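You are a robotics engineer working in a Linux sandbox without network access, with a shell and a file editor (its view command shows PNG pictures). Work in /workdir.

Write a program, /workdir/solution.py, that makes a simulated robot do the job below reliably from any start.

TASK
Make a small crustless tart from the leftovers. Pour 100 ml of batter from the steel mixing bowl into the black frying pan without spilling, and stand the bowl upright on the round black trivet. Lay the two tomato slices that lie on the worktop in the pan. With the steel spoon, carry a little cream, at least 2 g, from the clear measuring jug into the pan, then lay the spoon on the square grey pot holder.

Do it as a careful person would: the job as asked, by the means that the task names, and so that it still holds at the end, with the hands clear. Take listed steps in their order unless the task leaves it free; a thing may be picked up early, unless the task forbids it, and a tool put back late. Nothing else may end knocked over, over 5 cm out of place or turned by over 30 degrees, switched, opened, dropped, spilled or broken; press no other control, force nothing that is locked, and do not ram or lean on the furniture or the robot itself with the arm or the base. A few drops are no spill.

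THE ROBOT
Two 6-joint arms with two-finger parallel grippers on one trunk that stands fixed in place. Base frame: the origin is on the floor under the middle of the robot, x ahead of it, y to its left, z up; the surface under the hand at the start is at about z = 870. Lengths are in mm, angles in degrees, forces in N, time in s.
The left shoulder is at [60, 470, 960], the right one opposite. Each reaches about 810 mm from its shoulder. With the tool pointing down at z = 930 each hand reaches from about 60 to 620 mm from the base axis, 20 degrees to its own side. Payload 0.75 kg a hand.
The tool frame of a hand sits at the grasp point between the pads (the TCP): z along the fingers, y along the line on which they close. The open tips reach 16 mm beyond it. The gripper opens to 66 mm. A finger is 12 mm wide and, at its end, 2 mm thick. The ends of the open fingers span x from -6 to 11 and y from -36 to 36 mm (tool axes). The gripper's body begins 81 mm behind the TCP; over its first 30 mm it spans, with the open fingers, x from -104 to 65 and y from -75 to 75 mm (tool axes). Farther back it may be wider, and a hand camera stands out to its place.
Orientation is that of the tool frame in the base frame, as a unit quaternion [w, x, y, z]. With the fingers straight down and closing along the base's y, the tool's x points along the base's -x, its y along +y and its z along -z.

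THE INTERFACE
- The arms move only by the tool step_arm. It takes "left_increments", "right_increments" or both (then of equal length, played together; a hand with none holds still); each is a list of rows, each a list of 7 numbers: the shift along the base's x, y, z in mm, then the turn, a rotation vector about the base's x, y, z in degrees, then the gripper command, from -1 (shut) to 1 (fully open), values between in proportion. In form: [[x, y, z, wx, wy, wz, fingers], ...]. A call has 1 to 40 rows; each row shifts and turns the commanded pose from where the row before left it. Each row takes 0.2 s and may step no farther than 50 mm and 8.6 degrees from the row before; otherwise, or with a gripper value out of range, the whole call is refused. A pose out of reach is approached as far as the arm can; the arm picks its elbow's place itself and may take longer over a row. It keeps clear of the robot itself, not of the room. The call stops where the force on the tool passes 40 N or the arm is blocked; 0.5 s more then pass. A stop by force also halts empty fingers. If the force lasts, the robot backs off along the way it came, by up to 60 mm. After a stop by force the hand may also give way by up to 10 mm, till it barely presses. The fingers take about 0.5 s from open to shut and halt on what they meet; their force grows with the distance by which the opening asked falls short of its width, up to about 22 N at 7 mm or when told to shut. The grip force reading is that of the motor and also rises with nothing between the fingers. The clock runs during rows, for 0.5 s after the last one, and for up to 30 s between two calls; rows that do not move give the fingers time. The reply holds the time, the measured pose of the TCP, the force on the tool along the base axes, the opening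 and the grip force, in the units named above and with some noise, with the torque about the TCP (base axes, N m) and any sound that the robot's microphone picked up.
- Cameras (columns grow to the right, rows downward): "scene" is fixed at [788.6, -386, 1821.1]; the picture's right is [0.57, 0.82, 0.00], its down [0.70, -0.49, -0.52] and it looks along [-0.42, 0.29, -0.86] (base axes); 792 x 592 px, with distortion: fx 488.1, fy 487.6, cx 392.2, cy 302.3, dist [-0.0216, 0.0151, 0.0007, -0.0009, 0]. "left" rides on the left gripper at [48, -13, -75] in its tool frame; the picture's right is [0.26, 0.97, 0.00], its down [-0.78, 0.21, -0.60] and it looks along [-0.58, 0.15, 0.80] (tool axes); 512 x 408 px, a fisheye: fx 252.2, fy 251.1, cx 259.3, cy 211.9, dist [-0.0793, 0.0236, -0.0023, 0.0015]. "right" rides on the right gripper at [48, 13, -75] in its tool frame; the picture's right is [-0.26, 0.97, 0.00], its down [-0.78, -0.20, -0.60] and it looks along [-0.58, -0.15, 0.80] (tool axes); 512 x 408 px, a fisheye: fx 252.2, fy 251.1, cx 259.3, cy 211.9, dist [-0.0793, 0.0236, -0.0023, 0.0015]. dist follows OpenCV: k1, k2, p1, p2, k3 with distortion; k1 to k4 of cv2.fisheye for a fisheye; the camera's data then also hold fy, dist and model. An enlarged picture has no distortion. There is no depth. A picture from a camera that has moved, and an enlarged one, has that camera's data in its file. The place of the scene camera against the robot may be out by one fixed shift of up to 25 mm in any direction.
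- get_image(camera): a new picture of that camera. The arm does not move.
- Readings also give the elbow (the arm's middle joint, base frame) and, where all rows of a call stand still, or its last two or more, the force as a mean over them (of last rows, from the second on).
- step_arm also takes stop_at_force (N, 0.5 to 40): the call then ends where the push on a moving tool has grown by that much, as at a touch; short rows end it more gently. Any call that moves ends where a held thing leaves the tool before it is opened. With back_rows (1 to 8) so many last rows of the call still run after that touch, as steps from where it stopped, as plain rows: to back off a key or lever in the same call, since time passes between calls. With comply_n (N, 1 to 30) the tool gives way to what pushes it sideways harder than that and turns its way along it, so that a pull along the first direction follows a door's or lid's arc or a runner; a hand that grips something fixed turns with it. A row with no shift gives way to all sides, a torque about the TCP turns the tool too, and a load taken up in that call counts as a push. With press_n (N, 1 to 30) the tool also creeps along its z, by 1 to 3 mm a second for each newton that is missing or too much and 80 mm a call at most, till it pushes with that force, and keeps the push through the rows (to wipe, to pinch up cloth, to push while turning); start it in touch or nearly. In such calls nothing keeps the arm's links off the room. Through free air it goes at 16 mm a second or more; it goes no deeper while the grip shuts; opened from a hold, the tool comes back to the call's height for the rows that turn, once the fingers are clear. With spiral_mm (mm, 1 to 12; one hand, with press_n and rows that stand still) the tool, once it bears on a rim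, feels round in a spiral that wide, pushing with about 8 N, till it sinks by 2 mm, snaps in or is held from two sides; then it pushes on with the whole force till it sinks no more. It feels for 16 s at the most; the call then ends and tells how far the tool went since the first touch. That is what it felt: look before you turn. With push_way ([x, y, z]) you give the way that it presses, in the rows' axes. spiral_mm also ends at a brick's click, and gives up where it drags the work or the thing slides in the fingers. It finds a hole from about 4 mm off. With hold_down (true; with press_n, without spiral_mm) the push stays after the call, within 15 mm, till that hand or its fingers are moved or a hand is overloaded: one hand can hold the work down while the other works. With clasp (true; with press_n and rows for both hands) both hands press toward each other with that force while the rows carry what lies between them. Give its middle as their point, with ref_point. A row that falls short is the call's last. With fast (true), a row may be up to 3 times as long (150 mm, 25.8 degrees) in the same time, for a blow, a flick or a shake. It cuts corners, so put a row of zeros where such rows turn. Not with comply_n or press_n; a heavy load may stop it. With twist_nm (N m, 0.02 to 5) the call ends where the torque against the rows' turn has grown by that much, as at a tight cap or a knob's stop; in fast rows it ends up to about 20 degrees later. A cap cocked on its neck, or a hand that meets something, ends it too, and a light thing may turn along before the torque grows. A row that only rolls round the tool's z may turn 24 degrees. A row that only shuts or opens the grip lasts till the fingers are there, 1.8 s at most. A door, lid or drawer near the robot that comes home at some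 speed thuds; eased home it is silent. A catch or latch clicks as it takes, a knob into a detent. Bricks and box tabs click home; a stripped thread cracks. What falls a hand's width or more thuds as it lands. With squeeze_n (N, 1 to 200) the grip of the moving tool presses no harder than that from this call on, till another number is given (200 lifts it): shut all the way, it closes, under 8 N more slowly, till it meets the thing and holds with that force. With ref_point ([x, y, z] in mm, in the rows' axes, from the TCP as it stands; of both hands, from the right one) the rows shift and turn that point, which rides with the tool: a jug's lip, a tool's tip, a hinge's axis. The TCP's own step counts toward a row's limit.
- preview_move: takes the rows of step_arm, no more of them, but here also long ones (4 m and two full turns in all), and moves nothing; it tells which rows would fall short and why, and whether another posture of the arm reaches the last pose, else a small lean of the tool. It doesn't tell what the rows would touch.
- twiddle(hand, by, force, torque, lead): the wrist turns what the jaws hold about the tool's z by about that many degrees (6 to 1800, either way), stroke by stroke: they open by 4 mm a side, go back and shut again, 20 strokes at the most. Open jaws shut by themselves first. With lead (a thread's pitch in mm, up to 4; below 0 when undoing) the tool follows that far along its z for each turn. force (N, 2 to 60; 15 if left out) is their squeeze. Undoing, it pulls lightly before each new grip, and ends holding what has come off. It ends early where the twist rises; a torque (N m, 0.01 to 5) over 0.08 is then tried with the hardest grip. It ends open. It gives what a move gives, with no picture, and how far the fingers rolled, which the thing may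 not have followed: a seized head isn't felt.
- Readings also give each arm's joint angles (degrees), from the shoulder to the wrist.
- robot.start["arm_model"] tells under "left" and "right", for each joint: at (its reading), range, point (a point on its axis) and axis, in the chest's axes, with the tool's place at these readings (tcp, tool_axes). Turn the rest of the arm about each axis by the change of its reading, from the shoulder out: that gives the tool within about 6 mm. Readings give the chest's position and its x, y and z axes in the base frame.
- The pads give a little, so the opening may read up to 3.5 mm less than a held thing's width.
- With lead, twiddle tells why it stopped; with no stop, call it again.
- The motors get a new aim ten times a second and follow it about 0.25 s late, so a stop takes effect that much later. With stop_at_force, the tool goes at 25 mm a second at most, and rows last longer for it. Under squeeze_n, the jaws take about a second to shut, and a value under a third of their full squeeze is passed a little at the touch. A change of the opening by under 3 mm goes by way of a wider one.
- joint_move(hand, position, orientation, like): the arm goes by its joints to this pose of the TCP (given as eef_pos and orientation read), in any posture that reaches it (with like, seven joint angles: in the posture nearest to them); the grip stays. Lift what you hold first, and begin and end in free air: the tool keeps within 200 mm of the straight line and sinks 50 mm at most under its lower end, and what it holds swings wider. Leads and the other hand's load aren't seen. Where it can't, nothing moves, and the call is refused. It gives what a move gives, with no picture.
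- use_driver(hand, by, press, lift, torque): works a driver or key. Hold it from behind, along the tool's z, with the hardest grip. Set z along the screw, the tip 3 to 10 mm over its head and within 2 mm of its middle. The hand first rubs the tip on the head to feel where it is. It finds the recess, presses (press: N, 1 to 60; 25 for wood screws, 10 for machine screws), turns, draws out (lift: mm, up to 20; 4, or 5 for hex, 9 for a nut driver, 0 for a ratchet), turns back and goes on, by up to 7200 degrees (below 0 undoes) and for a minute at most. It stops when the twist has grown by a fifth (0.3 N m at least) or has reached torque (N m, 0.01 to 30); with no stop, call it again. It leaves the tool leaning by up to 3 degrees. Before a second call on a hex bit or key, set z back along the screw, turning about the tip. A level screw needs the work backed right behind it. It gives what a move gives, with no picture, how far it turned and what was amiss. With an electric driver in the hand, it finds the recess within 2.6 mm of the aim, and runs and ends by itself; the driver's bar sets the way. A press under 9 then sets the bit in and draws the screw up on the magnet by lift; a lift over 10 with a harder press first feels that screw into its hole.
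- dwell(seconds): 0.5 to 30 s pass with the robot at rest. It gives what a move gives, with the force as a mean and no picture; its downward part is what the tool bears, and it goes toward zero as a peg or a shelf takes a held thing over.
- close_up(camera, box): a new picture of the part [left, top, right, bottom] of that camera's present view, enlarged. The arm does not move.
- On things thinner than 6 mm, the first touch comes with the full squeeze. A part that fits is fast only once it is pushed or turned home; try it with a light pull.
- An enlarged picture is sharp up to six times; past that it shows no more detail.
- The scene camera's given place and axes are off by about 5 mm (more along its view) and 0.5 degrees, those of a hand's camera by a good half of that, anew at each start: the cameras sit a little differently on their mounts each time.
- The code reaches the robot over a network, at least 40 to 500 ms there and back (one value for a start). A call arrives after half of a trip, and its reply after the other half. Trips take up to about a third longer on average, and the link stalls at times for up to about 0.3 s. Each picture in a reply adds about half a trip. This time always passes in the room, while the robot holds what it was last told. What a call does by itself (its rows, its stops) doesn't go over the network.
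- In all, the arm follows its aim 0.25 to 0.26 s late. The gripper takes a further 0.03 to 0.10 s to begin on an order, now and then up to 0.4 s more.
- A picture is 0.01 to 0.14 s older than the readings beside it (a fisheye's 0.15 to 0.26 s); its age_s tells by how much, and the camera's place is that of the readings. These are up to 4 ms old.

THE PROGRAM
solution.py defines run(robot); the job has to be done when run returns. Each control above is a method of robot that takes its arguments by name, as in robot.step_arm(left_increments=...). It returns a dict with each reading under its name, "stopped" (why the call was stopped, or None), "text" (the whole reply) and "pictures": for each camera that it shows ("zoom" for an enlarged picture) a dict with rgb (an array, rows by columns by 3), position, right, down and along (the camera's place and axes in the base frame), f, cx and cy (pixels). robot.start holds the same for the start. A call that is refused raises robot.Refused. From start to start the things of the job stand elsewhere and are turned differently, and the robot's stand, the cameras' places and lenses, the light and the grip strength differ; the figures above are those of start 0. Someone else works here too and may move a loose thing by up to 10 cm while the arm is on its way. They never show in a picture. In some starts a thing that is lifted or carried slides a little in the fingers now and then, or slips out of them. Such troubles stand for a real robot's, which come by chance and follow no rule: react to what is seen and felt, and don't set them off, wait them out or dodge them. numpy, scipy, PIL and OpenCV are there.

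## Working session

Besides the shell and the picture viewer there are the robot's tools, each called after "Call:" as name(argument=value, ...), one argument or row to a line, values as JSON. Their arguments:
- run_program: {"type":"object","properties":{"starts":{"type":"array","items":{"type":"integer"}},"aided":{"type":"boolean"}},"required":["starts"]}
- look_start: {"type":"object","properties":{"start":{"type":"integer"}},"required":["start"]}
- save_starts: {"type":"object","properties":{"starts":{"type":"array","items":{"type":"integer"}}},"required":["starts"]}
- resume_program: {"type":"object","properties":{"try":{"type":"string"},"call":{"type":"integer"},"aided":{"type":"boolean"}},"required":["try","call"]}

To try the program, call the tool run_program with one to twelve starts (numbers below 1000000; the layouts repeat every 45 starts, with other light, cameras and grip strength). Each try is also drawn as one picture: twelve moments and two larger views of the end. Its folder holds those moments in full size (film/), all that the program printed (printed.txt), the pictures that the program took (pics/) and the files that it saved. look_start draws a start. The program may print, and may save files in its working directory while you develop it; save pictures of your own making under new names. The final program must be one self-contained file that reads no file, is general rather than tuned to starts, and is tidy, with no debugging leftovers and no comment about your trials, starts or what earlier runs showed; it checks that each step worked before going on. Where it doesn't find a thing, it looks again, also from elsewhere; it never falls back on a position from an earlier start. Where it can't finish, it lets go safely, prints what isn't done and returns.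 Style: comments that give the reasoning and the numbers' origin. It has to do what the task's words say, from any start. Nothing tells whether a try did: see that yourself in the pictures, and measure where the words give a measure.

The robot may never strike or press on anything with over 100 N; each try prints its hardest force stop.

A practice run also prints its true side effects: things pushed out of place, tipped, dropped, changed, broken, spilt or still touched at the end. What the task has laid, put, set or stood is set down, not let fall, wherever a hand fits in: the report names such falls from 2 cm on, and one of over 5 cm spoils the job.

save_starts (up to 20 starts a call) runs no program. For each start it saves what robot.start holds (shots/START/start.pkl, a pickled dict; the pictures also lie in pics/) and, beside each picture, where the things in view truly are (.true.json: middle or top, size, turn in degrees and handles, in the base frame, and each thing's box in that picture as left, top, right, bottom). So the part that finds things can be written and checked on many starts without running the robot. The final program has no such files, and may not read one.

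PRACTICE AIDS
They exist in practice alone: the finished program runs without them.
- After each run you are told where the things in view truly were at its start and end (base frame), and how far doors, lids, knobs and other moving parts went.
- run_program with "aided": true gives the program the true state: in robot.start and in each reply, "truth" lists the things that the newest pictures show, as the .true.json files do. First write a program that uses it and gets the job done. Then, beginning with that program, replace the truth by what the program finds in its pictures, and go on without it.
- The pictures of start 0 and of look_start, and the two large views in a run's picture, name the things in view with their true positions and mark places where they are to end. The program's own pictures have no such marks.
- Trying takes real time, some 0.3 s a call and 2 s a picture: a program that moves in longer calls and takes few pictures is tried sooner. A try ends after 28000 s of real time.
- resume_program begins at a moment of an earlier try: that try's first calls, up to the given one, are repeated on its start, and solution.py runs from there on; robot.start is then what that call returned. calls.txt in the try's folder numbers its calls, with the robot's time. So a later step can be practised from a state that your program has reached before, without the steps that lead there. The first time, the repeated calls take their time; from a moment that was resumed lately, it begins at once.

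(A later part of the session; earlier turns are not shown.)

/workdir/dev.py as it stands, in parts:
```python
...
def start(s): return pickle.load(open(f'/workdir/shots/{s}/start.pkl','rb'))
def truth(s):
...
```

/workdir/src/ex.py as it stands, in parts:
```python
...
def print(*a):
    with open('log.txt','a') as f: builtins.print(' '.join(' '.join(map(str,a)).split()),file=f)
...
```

View /workdir/v/a.png

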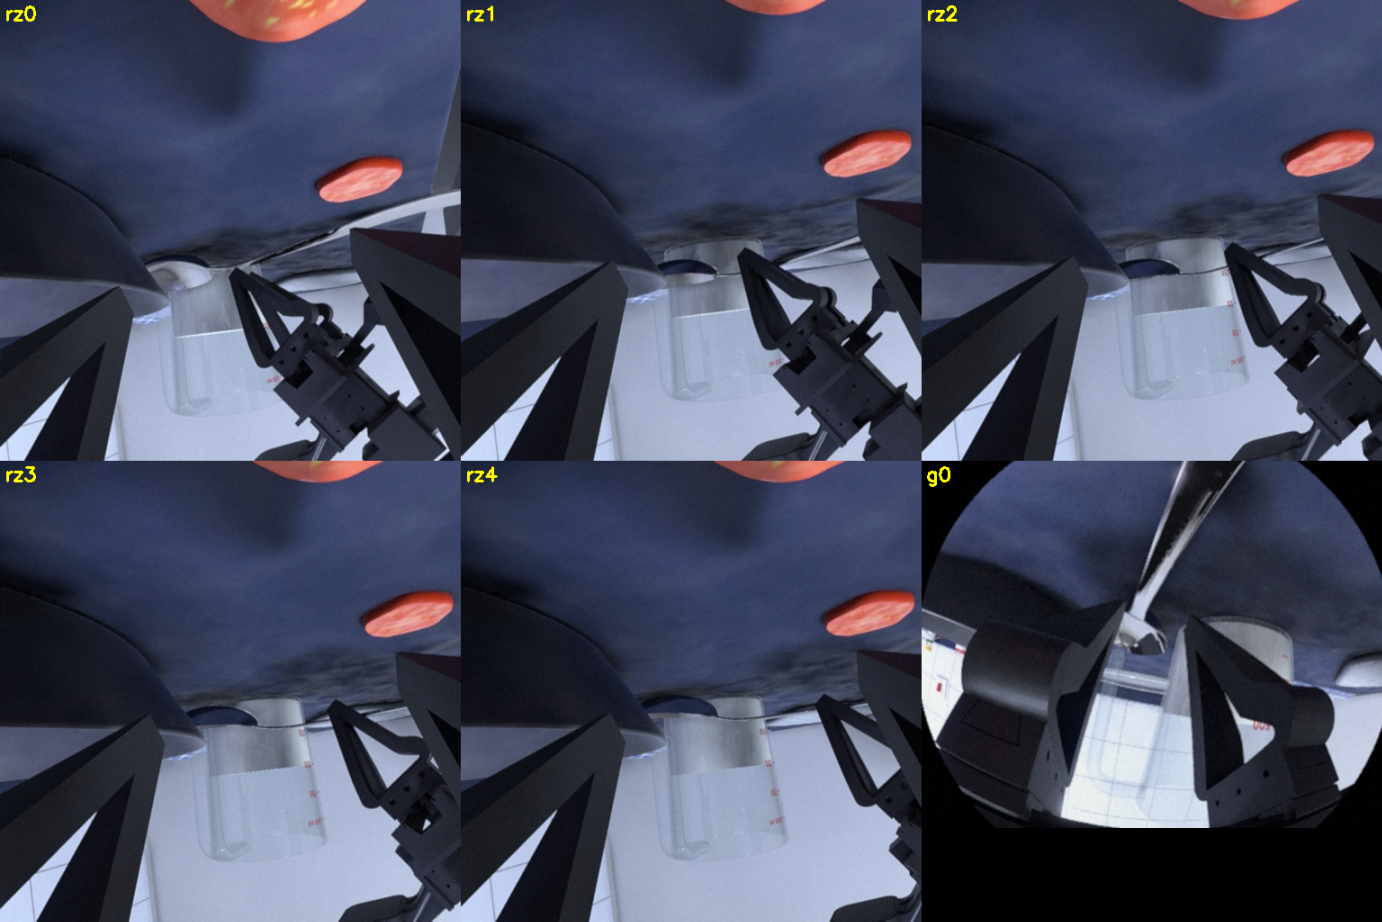

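```bash
cd /workdir && ls && cat src/geom.py src/kin.py src/ex.py
```

```text
ba1.py
ba2.py
dev.py
exp
fastik.py
last.py
mk.py
mont.py
pics
pool1.py
pose_true.py
runs
shots
solution.py
src
start0
tab.py
v
import numpy as np, cv2
from scipy.spatial.transform import Rotation as Rot
from scipy.optimize import least_squares
from scipy import ndimage

def unit(v):
    v=np.asarray(v,float); return v/np.linalg.norm(v,axis=-1,keepdims=True)
def turn(axis,deg):
    return Rot.from_rotvec(unit(axis)*np.radians(deg)).as_matrix()
def rotvec(R): return np.degrees(Rot.from_matrix(R).as_rotvec())
def from_rotvec(v): return Rot.from_rotvec(np.radians(v)).as_matrix()
def from_quat(q): return Rot.from_quat([q[1],q[2],q[3],q[0]]).as_matrix()

class View:
    def __init__(s,pic):
        s.rgb=pic['rgb']; s.p=np.array(pic['position'],float)
        u,_,vt=np.linalg.svd(np.array([pic['right'],pic['down'],pic['along']],float).T); s.R=u@vt
        s.f=np.array([pic['f'],pic.get('fy',pic['f'])]); s.c=np.array([pic['cx'],pic['cy']])
        s.model=pic.get('model'); s.k=np.array(pic.get('dist',np.zeros(5)),float)
    def project(s,P):
        return s.pixel((np.asarray(P,float)-s.p)@s.R)
    def pixel(s,q):
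        k=s.k
        if s.model=='fisheye':
            r=np.hypot(q[...,0],q[...,1])+1e-9; t=np.arctan2(r,q[...,2]); t2=t*t
            xy=q[...,:2]*(t*(1+t2*(k[0]+t2*(k[1]+t2*(k[2]+t2*k[3]))))/r)[...,None]
        else:
            xy=s.distort(q[...,:2]/np.maximum(q[...,2:],1e-6))
        return xy*s.f+s.c
    def distort(s,xy):
        k=s.k; x,y=xy[...,0],xy[...,1]; r2=x*x+y*y; g=1+r2*(k[0]+r2*(k[1]+r2*k[4]))
        return np.stack([x*g+2*k[2]*x*y+k[3]*(r2+2*x*x),y*g+k[2]*(r2+2*y*y)+2*k[3]*x*y],-1)
    def ray(s,uv):
        d=(np.asarray(uv,float)-s.c)/s.f; k=s.k
        if s.model=='fisheye':
            r=np.linalg.norm(d,axis=-1)+1e-9; t=r.copy()
            for _ in range(12):
                t2=t*t; t=r/(1+t2*(k[0]+t2*(k[1]+t2*(k[2]+t2*k[3]))))
            q=np.concatenate([d*(np.sin(t)/r)[...,None],np.cos(t)[...,None]],-1)
        else:
            xy=d.copy()
            for _ in range(12): xy=xy+d-s.distort(xy)
            q=unit(np.concatenate([xy,np.ones_like(xy[...,:1])],-1))
        return q@s.R.T
    def on_level(s,uv,z):
        d=s.ray(uv); return s.p+d*((z-s.p[2])/d[...,2:])
    def plan(s,x0,x1,y0,y1,z,step):
        X,Y=np.meshgrid(np.arange(x0,x1,step),np.arange(y0,y1,step),indexing='ij')
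        uv=s.project(np.stack([X,Y,np.full_like(X,z,dtype=float)],-1)).astype(np.float32)
        return cv2.remap(s.rgb,uv[...,0],uv[...,1],cv2.INTER_LINEAR)
from geom import *
X,Y,Z=np.eye(3)
DOWN=np.diag([-1.,1.,-1.])
class Chain:
    def __init__(s,start,side):
        m=start['arm_model'][side]; live=[0,1,3,4,5,6]
        o=np.array(start['chest position'],float)
        s.at=np.array(m['at'])[live]; s.range=np.array(m['range'])[live]
        s.point=np.array(m['point'])[live]+o; s.axis=unit(np.array(m['axis'])[live])
        s.tcp=np.array(m['tcp'])+o
        u,_,vt=np.linalg.svd(np.array(m['tool_axes']).T); s.R=u@vt
        s.shoulder=s.point[1]
    def forward(s,q):
        R=np.eye(3); t=np.zeros(3); pts=[]; axes=[]
        Q=Rot.from_rotvec(s.axis*np.radians(q-s.at)[:,None]).as_matrix()
        for i in range(6):
            pts.append(R@s.point[i]+t); axes.append(R@s.axis[i])
            t=t+R@(s.point[i]-Q[i]@s.point[i]); R=R@Q[i]
        return R@s.tcp+t,R@s.R,np.array(pts),np.array(axes)
    def solve(s,p,R,q):
        q=np.array(q,float)
        for _ in range(60):
            p1,R1,pts,axes=s.forward(q)
            e=np.r_[p-p1,200*np.radians(rotvec(R@R1.T))]
            if np.linalg.norm(e)<0.05: break
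            J=np.r_[np.cross(axes,p1-pts).T,200*axes.T]
            d=np.degrees(J.T@np.linalg.solve(J@J.T+25*np.eye(6),e))
            q=np.clip(q+d*min(1,20/np.abs(d).max()),s.range[:,0],s.range[:,1]); q[2]=max(q[2],13)
        return q,np.linalg.norm(e)
from kin import *
import pickle,time,json
np.set_printoptions(precision=1,suppress=True,linewidth=200)
KNOWN=('stopped','text','time','chest position','chest axes','truth','pictures')
def T(r):
    d={}
    for x in r.get('truth',[]):
        n=x['name'].split()[-1]
        if n=='slice': n='big' if x['size'][0]>44 else 'small'
        if 'clear' in x['name']: n='clear'
        d[n]=x
    return d
def aim(z,ydir):
    z=unit(z); y=unit(ydir-z*(z@ydir)); return np.array([np.cross(y,z),y,z]).T
class Arm:
    def __init__(s,robot,side):
        s.robot=robot; s.side=side
        st=robot.start
        s.chain=Chain(MODEL,side)
        if side+'_eef_pos' not in st: st=robot.dwell(seconds=0.5)
        s.read(st); s.cp=s.p.copy(); s.cR=s.R.copy(); s.g=1. if s.w>60 else -1.
    def read(s,r):
        k=s.side+'_'; s.r=r
        s.p=np.array(r[k+'eef_pos']); s.R=from_quat(r[k+'orientation']); s.F=np.array(r[k+'contact_force']); s.M=np.array(r[k+'moment'])
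        s.w=r[k+'gripper_width']; s.ff=r[k+'finger_force']; s.q=np.delete(r[k+'joint angles'],2)
    def rows(s,poses,v=25,w=5):
        rows=[]
        for p,R in poses:
            p=np.array(p,float); d=p-s.cp; rv=rotvec(R@s.cR.T)
            n=int(max(1,np.ceil(np.linalg.norm(d)/v-1e-6),np.ceil(np.linalg.norm(rv)/w-1e-6)))
            rows+=[[*(d/n),*(rv/n),s.g]]*n; s.cp=p; s.cR=R
        return rows
    def send(s,rows,tag='',**kw):
        for i in range(0,len(rows),40):
            r=s.robot.step_arm(**{s.side+'_increments':[[float(x) for x in a] for a in rows[i:i+40]]},**kw); s.read(r)
            if r['stopped']: break
        print(f"{s.side[0]} {tag} t={r['time']} p",s.p,'err',s.p-s.cp,rotvec(s.R@s.cR.T),'F',s.F,'w',s.w,s.ff,'q',s.q.round(),r['stopped'] or '',[(k,v) for k,v in r.items() if k not in KNOWN and 'allow' not in k and not k.startswith(('left_','right_'))] or '')
        if r['stopped'] or np.linalg.norm(s.p-s.cp)>35: s.cp=s.p.copy(); s.cR=s.R.copy(); print('RESYNC')
        return r
    def go(s,p,R=None,v=25,w=5,tag='',**kw):
        return s.send(s.rows([(p,s.cR if R is None else R)],v,w),tag,**kw)
    def path(s,poses,v=25,w=5,tag='',**kw): return s.send(s.rows(poses,v,w),tag,**kw)
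    def grip(s,mm,n=1,**kw):
        s.g=float(np.clip(mm/33-1,-1,1)); return s.send([[0,0,0,0,0,0,s.g]]*n,'grip',**kw)
    def pic(s,name,cam=None):
        r=s.robot.get_image(camera=cam or s.side); p=list(r['pictures'].values())[0]
        keep(name,p,s,r); return View(p)
    def zoom(s,name,view,P,half,cam='scene'):
        uv=view.project(P); h=half*view.f[0]/np.linalg.norm(P-view.p); H,W=view.rgb.shape[:2]
        box=[max(0,uv[0]-h*1.33),max(0,uv[1]-h),min(W,uv[0]+h*1.33),min(H,uv[1]+h)]
        r=s.robot.close_up(camera=cam,box=[int(b) for b in box]); p=r['pictures']['zoom']; keep(name,p,s,r); return View(p)
def keep(name,p,arm,r):
    cv2.imwrite(name+'.png',p['rgb'][:,:,::-1])
    d={k:(v.tolist() if hasattr(v,'tolist') else v) for k,v in p.items() if k!='rgb'}
    d.update(q=arm.q.tolist(),tcp=arm.p.tolist(),R=arm.R.tolist(),side=arm.side,w=arm.w,truth=T(r))
    json.dump(d,open(name+'.json','w'))
import builtins
def print(*a):
    with open('log.txt','a') as f: builtins.print(' '.join(' '.join(map(str,a)).split()),file=f)
OFF={'right':np.array([-1.54,-1.0,0.61,5.13,-1.58,0.23]),'left':np.array([-0.37,-0.25,0.01,0.64,0.57,-0.93])}
def real(a):
    q,_=a.chain.solve(a.p,a.R,a.q); return a.chain.forward(q+OFF[a.side])[:2]
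def order(a,p,R):
    q,e=a.chain.solve(np.array(p,float),R,a.q)
    if e>8: raise RuntimeError(f'UNREACH {p} {e} {q}')
    return a.chain.forward(q-OFF[a.side])[:2]
def to(a,p,R,fix=0,**kw):
    P,Q=order(a,p,R); r=a.go(P,Q,**kw)
    for i in range(fix):
        if np.linalg.norm(P-a.p)<2: break
        r=a.go(a.cp+(P-a.p),Q@a.R.T@a.cR,tag='fix')
    return r
def show(a,k):
    t=T(a.r).get(k); print('   ',k,t and (t['centre'],t['yaw'],t['tilt'],t['foot_top_z']),'real',real(a)[0])
MODEL={'arm_model': {'left': {'at': [59.52, 9.69, 0.0, 61.49, 0.0, 109.48, 59.41], 'range': [[-175.0, 175.0], [-104.0, 70.0], [0.0, 0.0], [2.0, 178.0], [-175.0, 175.0], [-105.0, 126.0], [-175.0, 175.0]], 'point': [[60.0, 470.0, -48.0], [60.0, 470.0, 0.0], [60.0, 470.0, 0.0], [115.4, 375.9, 285.7], [211.4, 212.7, 350.2], [259.4, 131.1, 382.4], [258.8, 132.2, 277.7]], 'axis': [[0.0, 0.0, -1.0], [0.8618, 0.5072, 0.0], [0.0, 0.0, 0.0], [0.8618, 0.5072, 0.0], [-0.4801, 0.8158, -0.3225], [0.8619, 0.5072, 0.0], [0.0059, -0.0101, 0.9999]], 'slides': [False, False, False, False, False, False, False], 'tcp': [258.3, 133.2, 182.7], 'tool_axes': [[-1.0, 0.0011, 0.0052], [0.0012, 0.9999, 0.0101], [-0.0051, 0.0101, -0.9999]]}, 'right': {'at': [60.05, 17.88, 0.0, 49.67, -0.07, 113.13, 59.84], 'range': [[-175.0, 175.0], [-104.0, 70.0], [0.0, 0.0], [2.0, 178.0], [-175.0, 175.0], [-105.0, 126.0], [-175.0, 175.0]], 'point': [[60.0, -470.0, -48.1], [60.0, -470.0, 0.0], [60.0, -470.0, 0.0], [134.3, -341.1, 267.2], [226.6, -180.9, 343.6], [272.7, -100.8, 381.8], [272.2, -102.0, 277.0]], 'axis': [[0.0, 0.0, 1.0], [-0.8665, 0.4992, 0.0], [0.0, 0.0, 0.0], [-0.8665, 0.4992, 0.0], [0.4614, 0.8008, 0.3818], [-0.8662, 0.4996, -0.0012], [-0.005, -0.011, -0.9999]], 'slides': [False, False, False, False, False, False, False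], 'tcp': [271.8, -103.0, 182.0], 'tool_axes': [[-1.0, -0.0023, 0.0042], [-0.0024, 0.9999, -0.0109], [-0.0042, -0.011, -0.9999]]}}, 'chest position': [-0.2, -0.1, 960.0]}
def touch(a,n=12):
    for i in range(n):
        z=a.p[2]; a.go(a.cp-Z*3,tag='dn')
        if z-a.p[2]<0.7 and a.p[2]-a.cp[2]>7: break
    a.go(np.r_[a.cp[:2],a.p[2]-1],tag='relax')
```

```bash
cd /workdir && cat mk.py last.py dev.py mont.py fastik.py pose_true.py; ls exp runs; cat exp/bowl.py exp/e7.py
```

```text
import sys,re
out=''
for f in ['src/geom.py','src/kin.py','src/ex.py']+sys.argv[1:]:
    out+=re.sub(r'(?m)^from (geom|kin|ex) import \*\n','',open(f).read())+'\n'
open('solution.py','w').write(out)
import sys,glob,os
from mont import mont
d=sorted(glob.glob('runs/*'),key=os.path.getmtime)[-1]; print(d)
N=[n for n in sys.argv[3:] if os.path.exists(f'{d}/{n}.png')]
if N: mont([f'{d}/{n}.png' for n in N],'v/a.png',int(sys.argv[1]),float(sys.argv[2]),N)
if os.path.exists(d+'/log.txt'): print(open(d+'/log.txt').read())
import sys,json,pickle,glob,os
sys.path.insert(0,'/workdir/src')
from geom import *
from mont import mont
np.set_printoptions(precision=2,suppress=True,linewidth=180)
def start(s): return pickle.load(open(f'/workdir/shots/{s}/start.pkl','rb'))
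def truth(s):
    t=json.load(open(f'/workdir/shots/{s%45}/pics/000_scene.true.json'))['things']
    d={}
    for x in t:
        n=x['name'].split()[-1]
        if n=='slice': n='big' if x['size'][0]>44 else 'small'
        if 'clear' in x['name']: n='clear'
        d[n]=x
    return d
def loadpic(path):
    path=path.replace('.png','')
    j=json.load(open(path+'.json')); j['rgb']=cv2.imread(path+'.png')[:,:,::-1].copy(); return j
def save(n,rgb): cv2.imwrite(n,np.ascontiguousarray(rgb[:,:,::-1]) if rgb.ndim==3 else rgb)
import sys,cv2,numpy as np
def mont(files,out,cols=3,scale=1.0,labels=None):
    ims=[cv2.imread(f) if isinstance(f,str) else f for f in files]
    h=max(i.shape[0] for i in ims); w=max(i.shape[1] for i in ims)
    rows=(len(ims)+cols-1)//cols
    M=np.zeros((rows*h,cols*w,3),np.uint8)
    for k,i in enumerate(ims):
        r,c=divmod(k,cols); M[r*h:r*h+i.shape[0],c*w:c*w+i.shape[1]]=i
        if labels: cv2.putText(M,str(labels[k]),(c*w+5,r*h+22),0,0.7,(0,255,255),2)
    if scale!=1: M=cv2.resize(M,None,fx=scale,fy=scale,interpolation=cv2.INTER_AREA)
    cv2.imwrite(out,M)
from dev import *
from kin import *
def aim(z,ydir):
    z=unit(z); y=unit(ydir-z*(z@ydir)); return np.array([np.cross(y,z),y,z]).T
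def ik(p,R,side):
    sg=1 if side=='right' else -1
    w=p-199.7*R[:,2]-[60,-470*sg,960]
    a=np.arctan2(w[1],w[0]); r=np.hypot(w[0],w[1]); d=np.hypot(r,w[2])
    slack=605.9-d; d=min(d,605.8)
    up=np.arctan2(r,w[2])-np.arccos((305.9**2+d*d-300**2)/(2*305.9*d))
    bend=np.pi-np.arccos((305.9**2+300**2-d*d)/(2*305.9*300))
    f=up+bend; rad=np.array([np.cos(a),np.sin(a),0]); s=np.cross(Z,rad)
    fa=rad*np.sin(f)+Z*np.cos(f); dn=np.cross(s,fa)
    z=R[:,2]; q5=np.arccos(np.clip(z@fa,-1,1)); q4=np.arctan2(z@s,z@dn)
    ax=unit(np.cross(fa,z)); q6=np.arctan2(np.cross(ax,R[:,1])@z,ax@R[:,1])
    return np.degrees([sg*a,up,bend,sg*q4,q5,sg*q6])+[0,-11.24,11.24,0,0,0],slack
if __name__=='__main__':
    s=start(0)
    for sd in('left','right'): print(ik(np.array(s[sd+'_eef_pos']),from_quat(s[sd+'_orientation']),sd),s[sd+'_joint angles'])
    lean=np.radians(14)
    for pan in ((490,-30),(590,-30),(590,20)):
      pan=np.r_[pan,0.]; rad=unit(pan-[60,-470,0])
      print(pan)
      for phi in (90,110,130,180):
        row=[]
        for dl in (-90,-60,-45,-30,-15,0,15,30,45,60,90):
            d=turn(Z,dl)@-rad; out=turn(Z,phi)@d
            z=-Z*np.cos(lean)-out*np.sin(lean); G=aim(z,-out); g=out*104+z*25
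            sl=[];Q=[]
            for th in range(0,76,15):
                Tt=turn(np.cross(Z,d),th); lip=pan+Z*(945+100*max(0,1-th/70))
                q,k=ik(lip+Tt@(g-d*104),Tt@G,'right'); sl.append(k);Q.append(q)
            Q=np.array(Q)
            row.append(f'{dl}:{sl[0]:.0f}/{sl[-1]:.0f} q5 {Q[:,4].min():.0f}-{Q[:,4].max():.0f}')
        print(phi,' | '.join(row))
from dev import *
from kin import *
import copy
def finger_mask(v,tcp,R,w):
    m=np.zeros(v.rgb.shape[:2],np.uint8)
    for sg in (1,-1):
        pts=np.array([[-8,-2,18],[8,-2,18],[-8,4,18],[8,4,18],[24,34,-42],[-20,34,-42],[34,40,-50],[30,-2,-60],[-30,-2,-60],[34,44,-80],[-40,44,-80],[-45,-8,-80]],float)
        pts[:,1]=sg*(pts[:,1]+w/2)
        P=pts@R.T+tcp
        t=np.linspace(0,1,6)[:,None,None,None]
        Q=(P[:,None]*t+P[None]*(1-t)).reshape(-1,3)
        cv2.fillConvexPoly(m,cv2.convexHull(v.project(Q).round().astype(np.int32)),1)
    yy,xx=np.indices(m.shape)
    m[np.hypot(xx-v.c[0],yy-v.c[1])>250]=1
    m[:3]=1;m[-3:]=1;m[:,:3]=1;m[:,-3:]=1
    return m==0
def samp(im,uv):
    uv=uv.astype(np.float32)
    sh=uv.shape[:-1]; uv=uv.reshape(-1,sh[-1],2)
    o=cv2.remap(im,uv[...,0],uv[...,1],cv2.INTER_LINEAR)
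    return o.reshape(sh+im.shape[2:])
def ring(c,r,n=90,da=0):
    a=np.arange(n)*2*np.pi/n+da
    return np.array(c)+r*np.stack([np.cos(a),np.sin(a),0*a],1)
G=dict(bowl=(110,973),pan=(140,920),floor=(104,875),trivet=(90,886),big=(23,874),small=(19,874),pool=(66,893))
def circles(T,G=G):
    ctr={k:np.array(T[k]['centre'][:2]) for k in ('bowl','pan','trivet','big','small')}
    ctr['pan']=ctr['pan']-[88,0]; ctr['floor']=ctr['pan']; ctr['pool']=ctr['bowl']
    return {k:(np.r_[ctr[k],G[k][1]],G[k][0]) for k in G}
def moved(v,x,pivot):
    w=copy.copy(v); D=from_rotvec(x[:3]); w.R=D@v.R; w.p=pivot+D@(v.p-pivot)+x[3:6]; return w
def edges(v,lg,ok,c,r,rng):
    n=int(max(24,r*0.9))
    uv=v.project(ring(c,r,n)); t=unit(v.project(ring(c,r,n,0.01))-uv); nn=np.stack([t[:,1],-t[:,0]],1)
    o=np.arange(-rng-1,rng+1.01,0.25)
    U=uv[:,None]+nn[:,None]*o[None,:,None]
    s=samp(lg,U); good=samp(ok.astype(np.float32),U).min(1)>0.99
    g=np.linalg.norm(s[:,8:]-s[:,:-8],axis=2); i=g.argmax(1)
    good&=(i>0)&(i<g.shape[1]-1)&(g.max(1)>0.08)
    return U[np.arange(n),i+4][good]
def resid(v,uv,c,r):
    P=v.on_level(uv,c[2]); d=unit(P-c); Q=c+r*d
    a=v.project(Q); t=unit(v.project(Q+np.cross(Z,d))-a)
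    return (uv-a)[:,0]*t[:,1]-(uv-a)[:,1]*t[:,0]
def feat(rgb,s=0.8):
    l=np.log(cv2.GaussianBlur(rgb.astype(np.float32),(0,0),s)+40)
    return np.dstack([l.mean(2),3*(l[...,2]-l[...,0])]).astype(np.float32)
def true_pose(j,C,names=None):
    v=View(j); tcp=np.array(j['tcp']); R=np.array(j['R']); ok=finger_mask(v,tcp,R,j['w'])
    names=names or list(C)
    lg=feat(v.rgb); l2=feat(v.rgb,1.6)
    gx=cv2.Sobel(l2,-1,1,0)/8*ok[...,None]; gy=cv2.Sobel(l2,-1,0,1)/8*ok[...,None]
    P=np.concatenate([ring(*C[k],int(max(24,C[k][1]*.5))) for k in names]); P2=np.concatenate([ring(*C[k],int(max(24,C[k][1]*.5)),0.01) for k in names])
    t=unit(v.project(P2)-v.project(P))
    a=np.arange(-8,8.1,0.8); cand=np.stack(np.meshgrid(a,a,a),-1).reshape(-1,3); D=from_rotvec(cand)
    q=(np.einsum('kji,nj->kni',D,P-tcp)+tcp-v.p)@v.R; uv=v.pixel(q)
    g=np.linalg.norm(samp(gx,uv)*t[None,:,1:]-samp(gy,uv)*t[None,:,:1],axis=2)
    x=np.r_[cand[np.minimum(g,0.08).sum(1).argmax()],0,0,0]
    for rng in (8,6,4,3,2):
        w=moved(v,x,tcp); E={k:edges(w,lg,ok,*C[k],rng) for k in names}; E={k:e for k,e in E.items() if len(e)>5}
        f=lambda x:np.concatenate([resid(moved(v,x,tcp),e,*C[k]) for k,e in E.items()]+[x[3:]/20])
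        x=least_squares(f,x,loss='cauchy',f_scale=rng/3).x
    return x,E,np.median(np.abs(f(x))),ok
if __name__=='__main__':
    data=[];ims=[]
    for s in (0,30,12):
        C=circles(truth(s))
        for k in range(13):
            j=loadpic(f'runs/005_start{s}/c{k:02d}')
            x,E,e,ok=true_pose(j,C); data.append((s,j,x,E))
            print(s,k,x.round(1),round(e,2),sum(map(len,E.values())))
            if s==0 and k in(0,1,4,7,9,6):
                im=j['rgb'][:,:,::-1].copy(); im[~ok]=im[~ok]//2+60
                for e in E.values():
                    for u in e: im[int(round(u[1])),int(round(u[0]))]=(0,255,0)
                ims.append(im)
    mont(ims,'v/a.png',3); pickle.dump(data,open('v/d.pkl','wb'))
exp:
bowl.py
e1.py
e2.py
e3.py
e4.py
e5.py
e6.py
e7.py

runs:
004_start0
005_start0
005_start12
005_start30
006_start30
007_start30
008_start30
009_start30
010_start30
011_start30
012_start30
lean=np.radians(17); DEPTH=30
def gpose(base,out,Tt=np.eye(3)):
    z=-Z*np.cos(lean)-out*np.sin(lean); return base+Tt@(Z*105+out*104+z*DEPTH),Tt@aim(z,-out)
def take(R,b,out):
    p,G=gpose(b,out); z=G[:,2]
    to(R,p-z*110,G); to(R,p-z*60,G,1); to(R,p,G,2,v=10)
    R.grip(20); R.grip(0); show(R,'bowl')
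    R.go(R.cp+Z*90,v=6); show(R,'bowl')
def put(R,b,out):
    p,G=gpose(b,out); z=G[:,2]
    to(R,p+Z*60,G,v=15,w=4); to(R,p+Z*5,G,1,v=5); to(R,p-Z*5,G,v=2); show(R,'bowl')
    R.grip(20); R.grip(50); R.go(R.cp-z*110,v=12); show(R,'bowl')
def weigh(R,name,sc):
    s=np.array([415,-630,888.]); put(R,s,unit([-1,.2,0]))
    to(R,[330,-600,1080],turn(Y,15)@DOWN); R.grip(66,2); v=R.pic(name+'v'); R.zoom(name,v,np.array([294,-630,888.]),50,'right')
    R.zoom(name+'s',sc,s+Z*80,125)
    take(R,np.r_[T(R.r)['bowl']['centre'][:2],888],unit([-1,.2,0]))
def pourpose(pan,th):
    rad=unit(pan-[60,-470,0]); d=turn(Z,-80)@-rad; out=turn(Z,90)@d
    Tt=turn(np.cross(Z,d),th); lip=pan-d*20+Z*(975+100*max(0,1-(th/70)**1.5))
    return gpose(lip-Tt@(d*104+Z*105),out,Tt)
def show(a,k):
    t=T(a.r).get(k); d=np.array(t['centre'])-t['handles'][0]; print('>>',k,t['centre'],t['handles'],t['yaw'],t['tilt'],t['foot_top_z'],'real',real(a)[0],'w',a.w)
def run(robot):
    L,R=Arm(robot,'left'),Arm(robot,'right')
    t=T(robot.start); sc=View(robot.start['pictures']['scene'])
    R.go([290,-20,930],aim(Y+0.3*X-0.8*Z,-X),v=35,w=8)
    G=turn(Y,-40)@DOWN; z=G[:,2]
    L.g=-0.1
    for k,dx in enumerate((30,10,-10,-30)):
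        s=T(L.r)['spoon']; tip=np.array([s['centre'][0]+dx+4,s['centre'][1]+2,870.])
        if k==0: to(L,tip-z*16+Z*100-X*50,G,v=35,w=8)
        to(L,tip-z*16+Z*45,G,v=8); to(L,tip-z*16+Z*20,G,v=5); 
        if k==0: v=R.pic('r0'); R.zoom('rz0',v,np.array([340,146,880.]),100,'right'); v=L.pic('g0')
        e=order(L,tip-z*16,G)[0]-L.p; L.go(L.cp+[e[0],e[1],-18],v=4); touch(L); print('>> dx',dx); show(L,'spoon')
        L.grip(0); show(L,'spoon')
        L.go(L.cp+Z*22,v=4); show(L,'spoon')
        L.go(L.cp+Z*12,v=4); show(L,'spoon'); L.grip(0,10); show(L,'spoon')
        R.zoom(f'rz{k+1}',R.pic('r0'),np.array([360,146,890.]),100,'right')
        L.go(L.cp-Z*34,v=4); touch(L); L.grip(30); show(L,'spoon'); L.go(L.cp+Z*45,v=10)
```

```bash
cd /workdir && cat tab.py pool1.py ba2.py; python -c "
from dev import *
for k,v in truth(30).items(): print(k,v)
s=start(30); print(s.keys()); print(s['text'][:3000])
"; cat runs/012_start30/log.txt | grep '>>' ; cat runs/012_start30/calls.txt | head -20
```

```text
import json,sys,pickle
import numpy as np
for s in range(60):
    try: t=json.load(open(f'shots/{s}/pics/000_scene.true.json'))['things']
    except: continue
    st=pickle.load(open(f'shots/{s}/start.pkl','rb'))
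    print(s,' | '.join(f"{x['name'].split()[-1][:5]} {int(x['centre'][0])},{int(x['centre'][1])} y{int(x.get('yaw',999))}" for x in t), t[0]['foot_top_z'][0], st['pictures']['scene']['position'])
from pose_true import *
def circ(c,n,r,N=240,da=0):
    a=np.arange(N)*2*np.pi/N+da; u=unit(np.cross(Y,n)); w=np.cross(n,u)
    return c+r*(np.cos(a)[:,None]*u+np.sin(a)[:,None]*w)
def edg(v,lg,c,n,r,rng,pol=0):
    uv=v.project(circ(c,n,r)); nn=unit(v.project(circ(c,n,r,da=0.01))-uv)[:,::-1]*[1,-1]
    nn*=np.sign(((v.project(circ(c,n,r+1))-uv)*nn).sum(1))[:,None]
    o=np.arange(-rng-1,rng+1.01,0.25); U=uv[:,None]+nn[:,None]*o[None,:,None]
    s=samp(lg,U); d=s[:,8:]-s[:,:-8]
    g=np.linalg.norm(d,axis=2) if pol==0 else pol*d[...,0]
    i=g.argmax(1); good=(i>0)&(i<g.shape[1]-1)&(g.max(1)>0.03)&(s[...,0].min(1)>1)
    return U[np.arange(len(uv)),i+4][good]
def res(v,uv,c,n,r):
    d=v.ray(uv); P=v.p+d*(((c-v.p)@n)/(d@n))[:,None]; return np.linalg.norm(P-c,axis=1)-r
ims=[]
for f in ['008_start30/s0','009_start30/s0']+[f'009_start30/w{k}s' for k in range(6)]+['008_start30/s1','008_start30/s3']+[f'009_start30/h{k}' for k in range(1,6)]:
    j=loadpic('runs/'+f); v=View(j); lg=feat(v.rgb,1.0); c=np.array(j['truth']['bowl']['centre'])+[0,8,52]
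    x=np.r_[c,0,0]
    held='h' in f[12:] or f[-2:] in('s1','s3')
    for rng in (30,15,6,3):
        n=unit([x[3],x[4],1]); e=edg(v,lg,x[:3],n,110,rng,-1)
        o=least_squares(lambda x:np.r_[res(v,e,x[:3],unit([x[3],x[4],1]),110),x[3:]*(10 if held else 1e4)],x,loss='cauchy',f_scale=rng/10); x=o.x
    n=unit([x[3],x[4],1])
    best=[]
    for dep in np.arange(80,104,1.):
        rr=np.arange(46,72,0.25); U=np.stack([v.project(circ(x[:3]-n*dep,Z,r)) for r in rr],1); s=samp(lg,U)
        g=np.minimum(np.linalg.norm(s[:,4:]-s[:,:-4],axis=2),0.1).sum(0); best.append((g.max(),dep,rr[g.argmax()+2]))
    _,dep,r=max(best); y=np.array([dep,r,0.]); side=unit(np.cross(Z,c-v.p))
    C=lambda y:x[:3]-n*y[0]+side*y[2]
    for rng in (5,3,2):
        e2=edg(v,lg,C(y),Z,y[1],rng); o2=least_squares(lambda y:res(v,e2,C(y),Z,y[1]),y,loss='cauchy',f_scale=0.3); y=o2.x
    print(f,(x[:3]-c).round(1),np.degrees(x[3:]),np.median(np.abs(o.fun)).round(2),y,len(e2),np.median(np.abs(o2.fun)).round(2))
from pose_true import *
G2=dict(bowl=(110.3,975),pan=(140,920),floor=(106,878),trivet=(90,887),big=(24.3,874),small=(20.8,874))
C=circles(truth(30),G2); ch=Chain(start(0),'left'); D=[]
for k in range(5):
    j=loadpic(f'runs/010_start30/c{k}'); x,E,e,ok=true_pose(j,C,['pan','floor','big','small','trivet']); print(x,e,{a:len(b) for a,b in E.items()})
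    p,R,pts,ax=ch.forward(np.array(j['q'])); J=np.r_[ax.T,np.radians(np.cross(ax,p-pts).T)]
    if abs(x[2])<10: D.append((View(j),np.array(j['tcp']),J,E))
f=lambda a:np.concatenate([resid(moved(v,J@a,t),e,*C[k]) for v,t,J,E in D for k,e in E.items()]+[a/3])
a=least_squares(f,np.zeros(6),loss='soft_l1').x; print(a,np.median(abs(f(a))))
ims=[]
for v,t,J,E in D[:4]:
    w=moved(v,J@a,t); ims.append(w.plan(200,520,90,320,885,0.5)[:,:,::-1])
for v,t,J,E in D[:4]:
    w=moved(v,J@a,t); ims.append(np.vstack([w.plan(360,520,110,340,z,0.5)[:,:,::-1] for z in (932,1015)]))
mont(ims,'v/a.png',4)
bowl {'name': 'steel mixing bowl', 'centre': [338.0, -319.0, 922.0], 'size': [220.0, 217.0, 105.0], 'yaw': 76.0, 'tilt': 0, 'foot_top_z': [870.0, 975.0], 'box': [204, 279, 327, 389]}
pan {'name': 'frying pan', 'centre': [578.0, -30.0, 913.0], 'size': [456.0, 280.0, 86.0], 'yaw': 0.0, 'tilt': 0, 'foot_top_z': [870.0, 956.0], 'handles': [[737.0, -30.0, 934.0]], 'box': [371, 282, 555, 495]}
trivet {'name': 'trivet', 'centre': [600.0, -290.0, 879.0], 'size': [180.0, 180.0, 18.0], 'yaw': -90.0, 'tilt': 0, 'foot_top_z': [870.0, 888.0], 'box': [294, 414, 399, 520]}
big {'name': 'tomato slice', 'centre': [269.0, -51.0, 873.0], 'size': [48.0, 48.0, 5.0], 'yaw': -28.0, 'tilt': 0, 'foot_top_z': [870.0, 875.0], 'box': [370, 267, 392, 287]}
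small {'name': 'tomato slice', 'centre': [273.0, 80.0, 873.0], 'size': [40.0, 40.0, 5.0], 'yaw': 45.0, 'tilt': 0, 'foot_top_z': [870.0, 875.0], 'box': [425, 247, 444, 263]}
spoon {'name': 'steel spoon', 'centre': [344.0, 146.0, 881.0], 'size': [268.0, 57.0, 21.0], 'yaw': -1.0, 'tilt': 17, 'foot_top_z': [862.0, 901.0], 'handles': [[307.0, 147.0, 881.0]], 'box': [445, 223, 517, 312]}
jug {'name': 'measuring jug', 'centre': [440.0, 216.0, 942.0], 'size': [173.0, 120.0, 145.0], 'yaw': -90.0, 'tilt': 0, 'foot_top_z': [870.0, 1015.0], 'handles': [[440.0, 135.0, 950.0]], 'box': [498, 219, 584, 304]}
holder {'name': 'pot holder', 'centre': [370.0, 448.0, 876.0], 'size': [162.0, 171.0, 12.0], 'yaw': -41.0, 'tilt': 0, 'foot_top_z': [870.0, 882.0], 'box': [552, 193, 633, 256]}
dict_keys(['stopped', 'text', 'time', 'left_eef_pos', 'left_orientation', 'left_contact_force', 'left_moment', 'left_gripper_width', 'left_finger_force', 'left_joint angles', 'left_elbow', 'right_eef_pos', 'right_orientation', 'right_contact_force', 'right_moment', 'right_gripper_width', 'right_finger_force', 'right_joint angles', 'right_elbow', 'chest position', 'chest axes', 'pictures', 'arm_model'])
time: 0.0
left_eef_pos: [273.6, 97.2, 1142.2]
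left_orientation: [-0.003, 0.001, 1.0, 0.005]
left_contact_force: [0.0, -1.0, 0.8]
left_moment: [0.02, 0.0, -0.02]
left_gripper_width: 65.9
left_finger_force: 0.0
left_joint angles: [60.2, 19.6, 0.0, 47.0, 0.0, 114.1, 60.1]
left_elbow: [138.1, 334.1, 1223.2]
right_eef_pos: [262.2, -125.3, 1142.6]
right_orientation: [-0.002, 0.0, 1.0, -0.005]
right_contact_force: [-0.3, -0.8, -1.7]
right_moment: [0.09, 0.0, 0.03]
right_gripper_width: 65.9
right_finger_force: 0.1
right_joint angles: [59.7, 11.7, 0.0, 58.7, -0.1, 110.3, 59.6]
right_elbow: [119.9, -367.0, 1241.9]
chest position: [-0.1, -0.0, 960.0]
chest axes: [[1.0, 0.0, 0.0], [0.0, 1.0, 0.0], [0.0, 0.0, 1.0]]
>> dx 30
>> spoon [344.0, 146.0, 881.0] [[307.0, 147.0, 881.0]] -1.0 17 [862.0, 901.0] real [367.6 147.6 889.7] w 30.1
>> spoon [344.0, 149.0, 881.0] [[307.0, 150.0, 880.0]] -2.0 4 [868.0, 893.0] real [366.7 148.1 889.7] w 5.4
>> spoon [341.0, 152.0, 889.0] [[304.0, 153.0, 889.0]] -2.0 5 [874.0, 904.0] real [364. 151.3 897.6] w 5.4
>> spoon [342.0, 152.0, 901.0] [[305.0, 153.0, 901.0]] -2.0 5 [886.0, 916.0] real [364.7 150.5 910.1] w 5.4
>> spoon [343.0, 151.0, 903.0] [[305.0, 152.0, 903.0]] -2.0 5 [888.0, 918.0] real [365.3 150.4 911.5] w 5.4
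>> spoon [346.0, 149.0, 881.0] [[308.0, 150.0, 880.0]] -2.0 0 [870.0, 892.0] real [368.8 148.6 889.6] w 30.6
>> dx 10
>> spoon [346.0, 149.0, 881.0] [[308.0, 150.0, 880.0]] -2.0 0 [870.0, 892.0] real [349.3 150.9 889.5] w 30.2
>> spoon [346.0, 151.0, 881.0] [[308.0, 153.0, 881.0]] -3.0 5 [867.0, 894.0] real [348.4 151.7 889.6] w 7.0
>> spoon [343.0, 154.0, 890.0] [[305.0, 156.0, 890.0]] -3.0 4 [874.0, 905.0] real [345.4 154.5 898.3] w 7.0
>> spoon [343.0, 154.0, 902.0] [[305.0, 155.0, 902.0]] -3.0 4 [886.0, 917.0] real [345.6 154.1 910.7] w 7.0
>> spoon [343.0, 153.0, 903.0] [[306.0, 155.0, 903.0]] -3.0 4 [888.0, 919.0] real [346.1 153.7 911.6] w 6.9
>> spoon [346.0, 150.0, 881.0] [[308.0, 151.0, 880.0]] -3.0 1 [870.0, 892.0] real [348.5 154.7 889.9] w 29.4
>> dx -10
>> spoon [346.0, 150.0, 881.0] [[308.0, 151.0, 880.0]] -3.0 0 [870.0, 892.0] real [329.9 153.3 889.5] w 30.2
>> spoon [346.0, 152.0, 881.0] [[308.0, 154.0, 880.0]] -4.0 1 [869.0, 892.0] real [328.8 152.9 889.6] w 10.1
>> spoon [343.0, 156.0, 890.0] [[305.0, 158.0, 891.0]] -3.0 2 [875.0, 905.0] real [326.2 156.6 899.5] w 10.1
>> spoon [343.0, 155.0, 901.0] [[306.0, 157.0, 906.0]] -3.0 8 [872.0, 930.0] real [326.4 155.5 911.5] w 9.9
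>> spoon [343.0, 155.0, 902.0] [[306.0, 156.0, 907.0]] -3.0 8 [872.0, 932.0] real [326.7 155.1 913. ] w 9.9
>> spoon [347.0, 151.0, 881.0] [[309.0, 152.0, 880.0]] -2.0 0 [870.0, 892.0] real [330.2 154.2 889.7] w 29.6
>> dx -30
>> spoon [347.0, 151.0, 881.0] [[309.0, 152.0, 880.0]] -2.0 0 [870.0, 892.0] real [310.4 152.6 889.4] w 30.2
>> spoon [346.0, 152.0, 881.0] [[309.0, 153.0, 880.0]] -2.0 1 [870.0, 892.0] real [309.7 153.3 889.5] w 12.0
>> spoon [344.0, 155.0, 889.0] [[307.0, 157.0, 892.0]] -3.0 5 [867.0, 911.0] real [307.3 156.3 900.7] w 12.0
>> spoon [343.0, 155.0, 897.0] [[306.0, 157.0, 903.0]] -3.0 10 [864.0, 931.0] real [306.9 156.4 912.5] w 12.0
>> spoon [344.0, 155.0, 898.0] [[307.0, 156.0, 905.0]] -2.0 10 [864.0, 933.0] real [307.2 155.6 913.8] w 12.0
>> spoon [347.0, 153.0, 881.0] [[309.0, 153.0, 880.0]] -1.0 0 [870.0, 892.0] real [310.1 153.2 889.5] w 30.1
1 3.4 s step_arm
2 5.3 s step_arm
3 8.1 s step_arm
4 10.0 s step_arm
5 10.2 s get_image
6 10.5 s close_up
7 10.9 s get_image
8 12.8 s step_arm
9 13.7 s step_arm
10 14.6 s step_arm
11 15.6 s step_arm
12 16.7 s step_arm
13 18.6 s step_arm
14 19.9 s step_arm
15 22.6 s step_arm
16 22.8 s get_image
17 23.1 s close_up
18 25.8 s step_arm
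19 26.7 s step_arm
20 27.6 s step_arm
```

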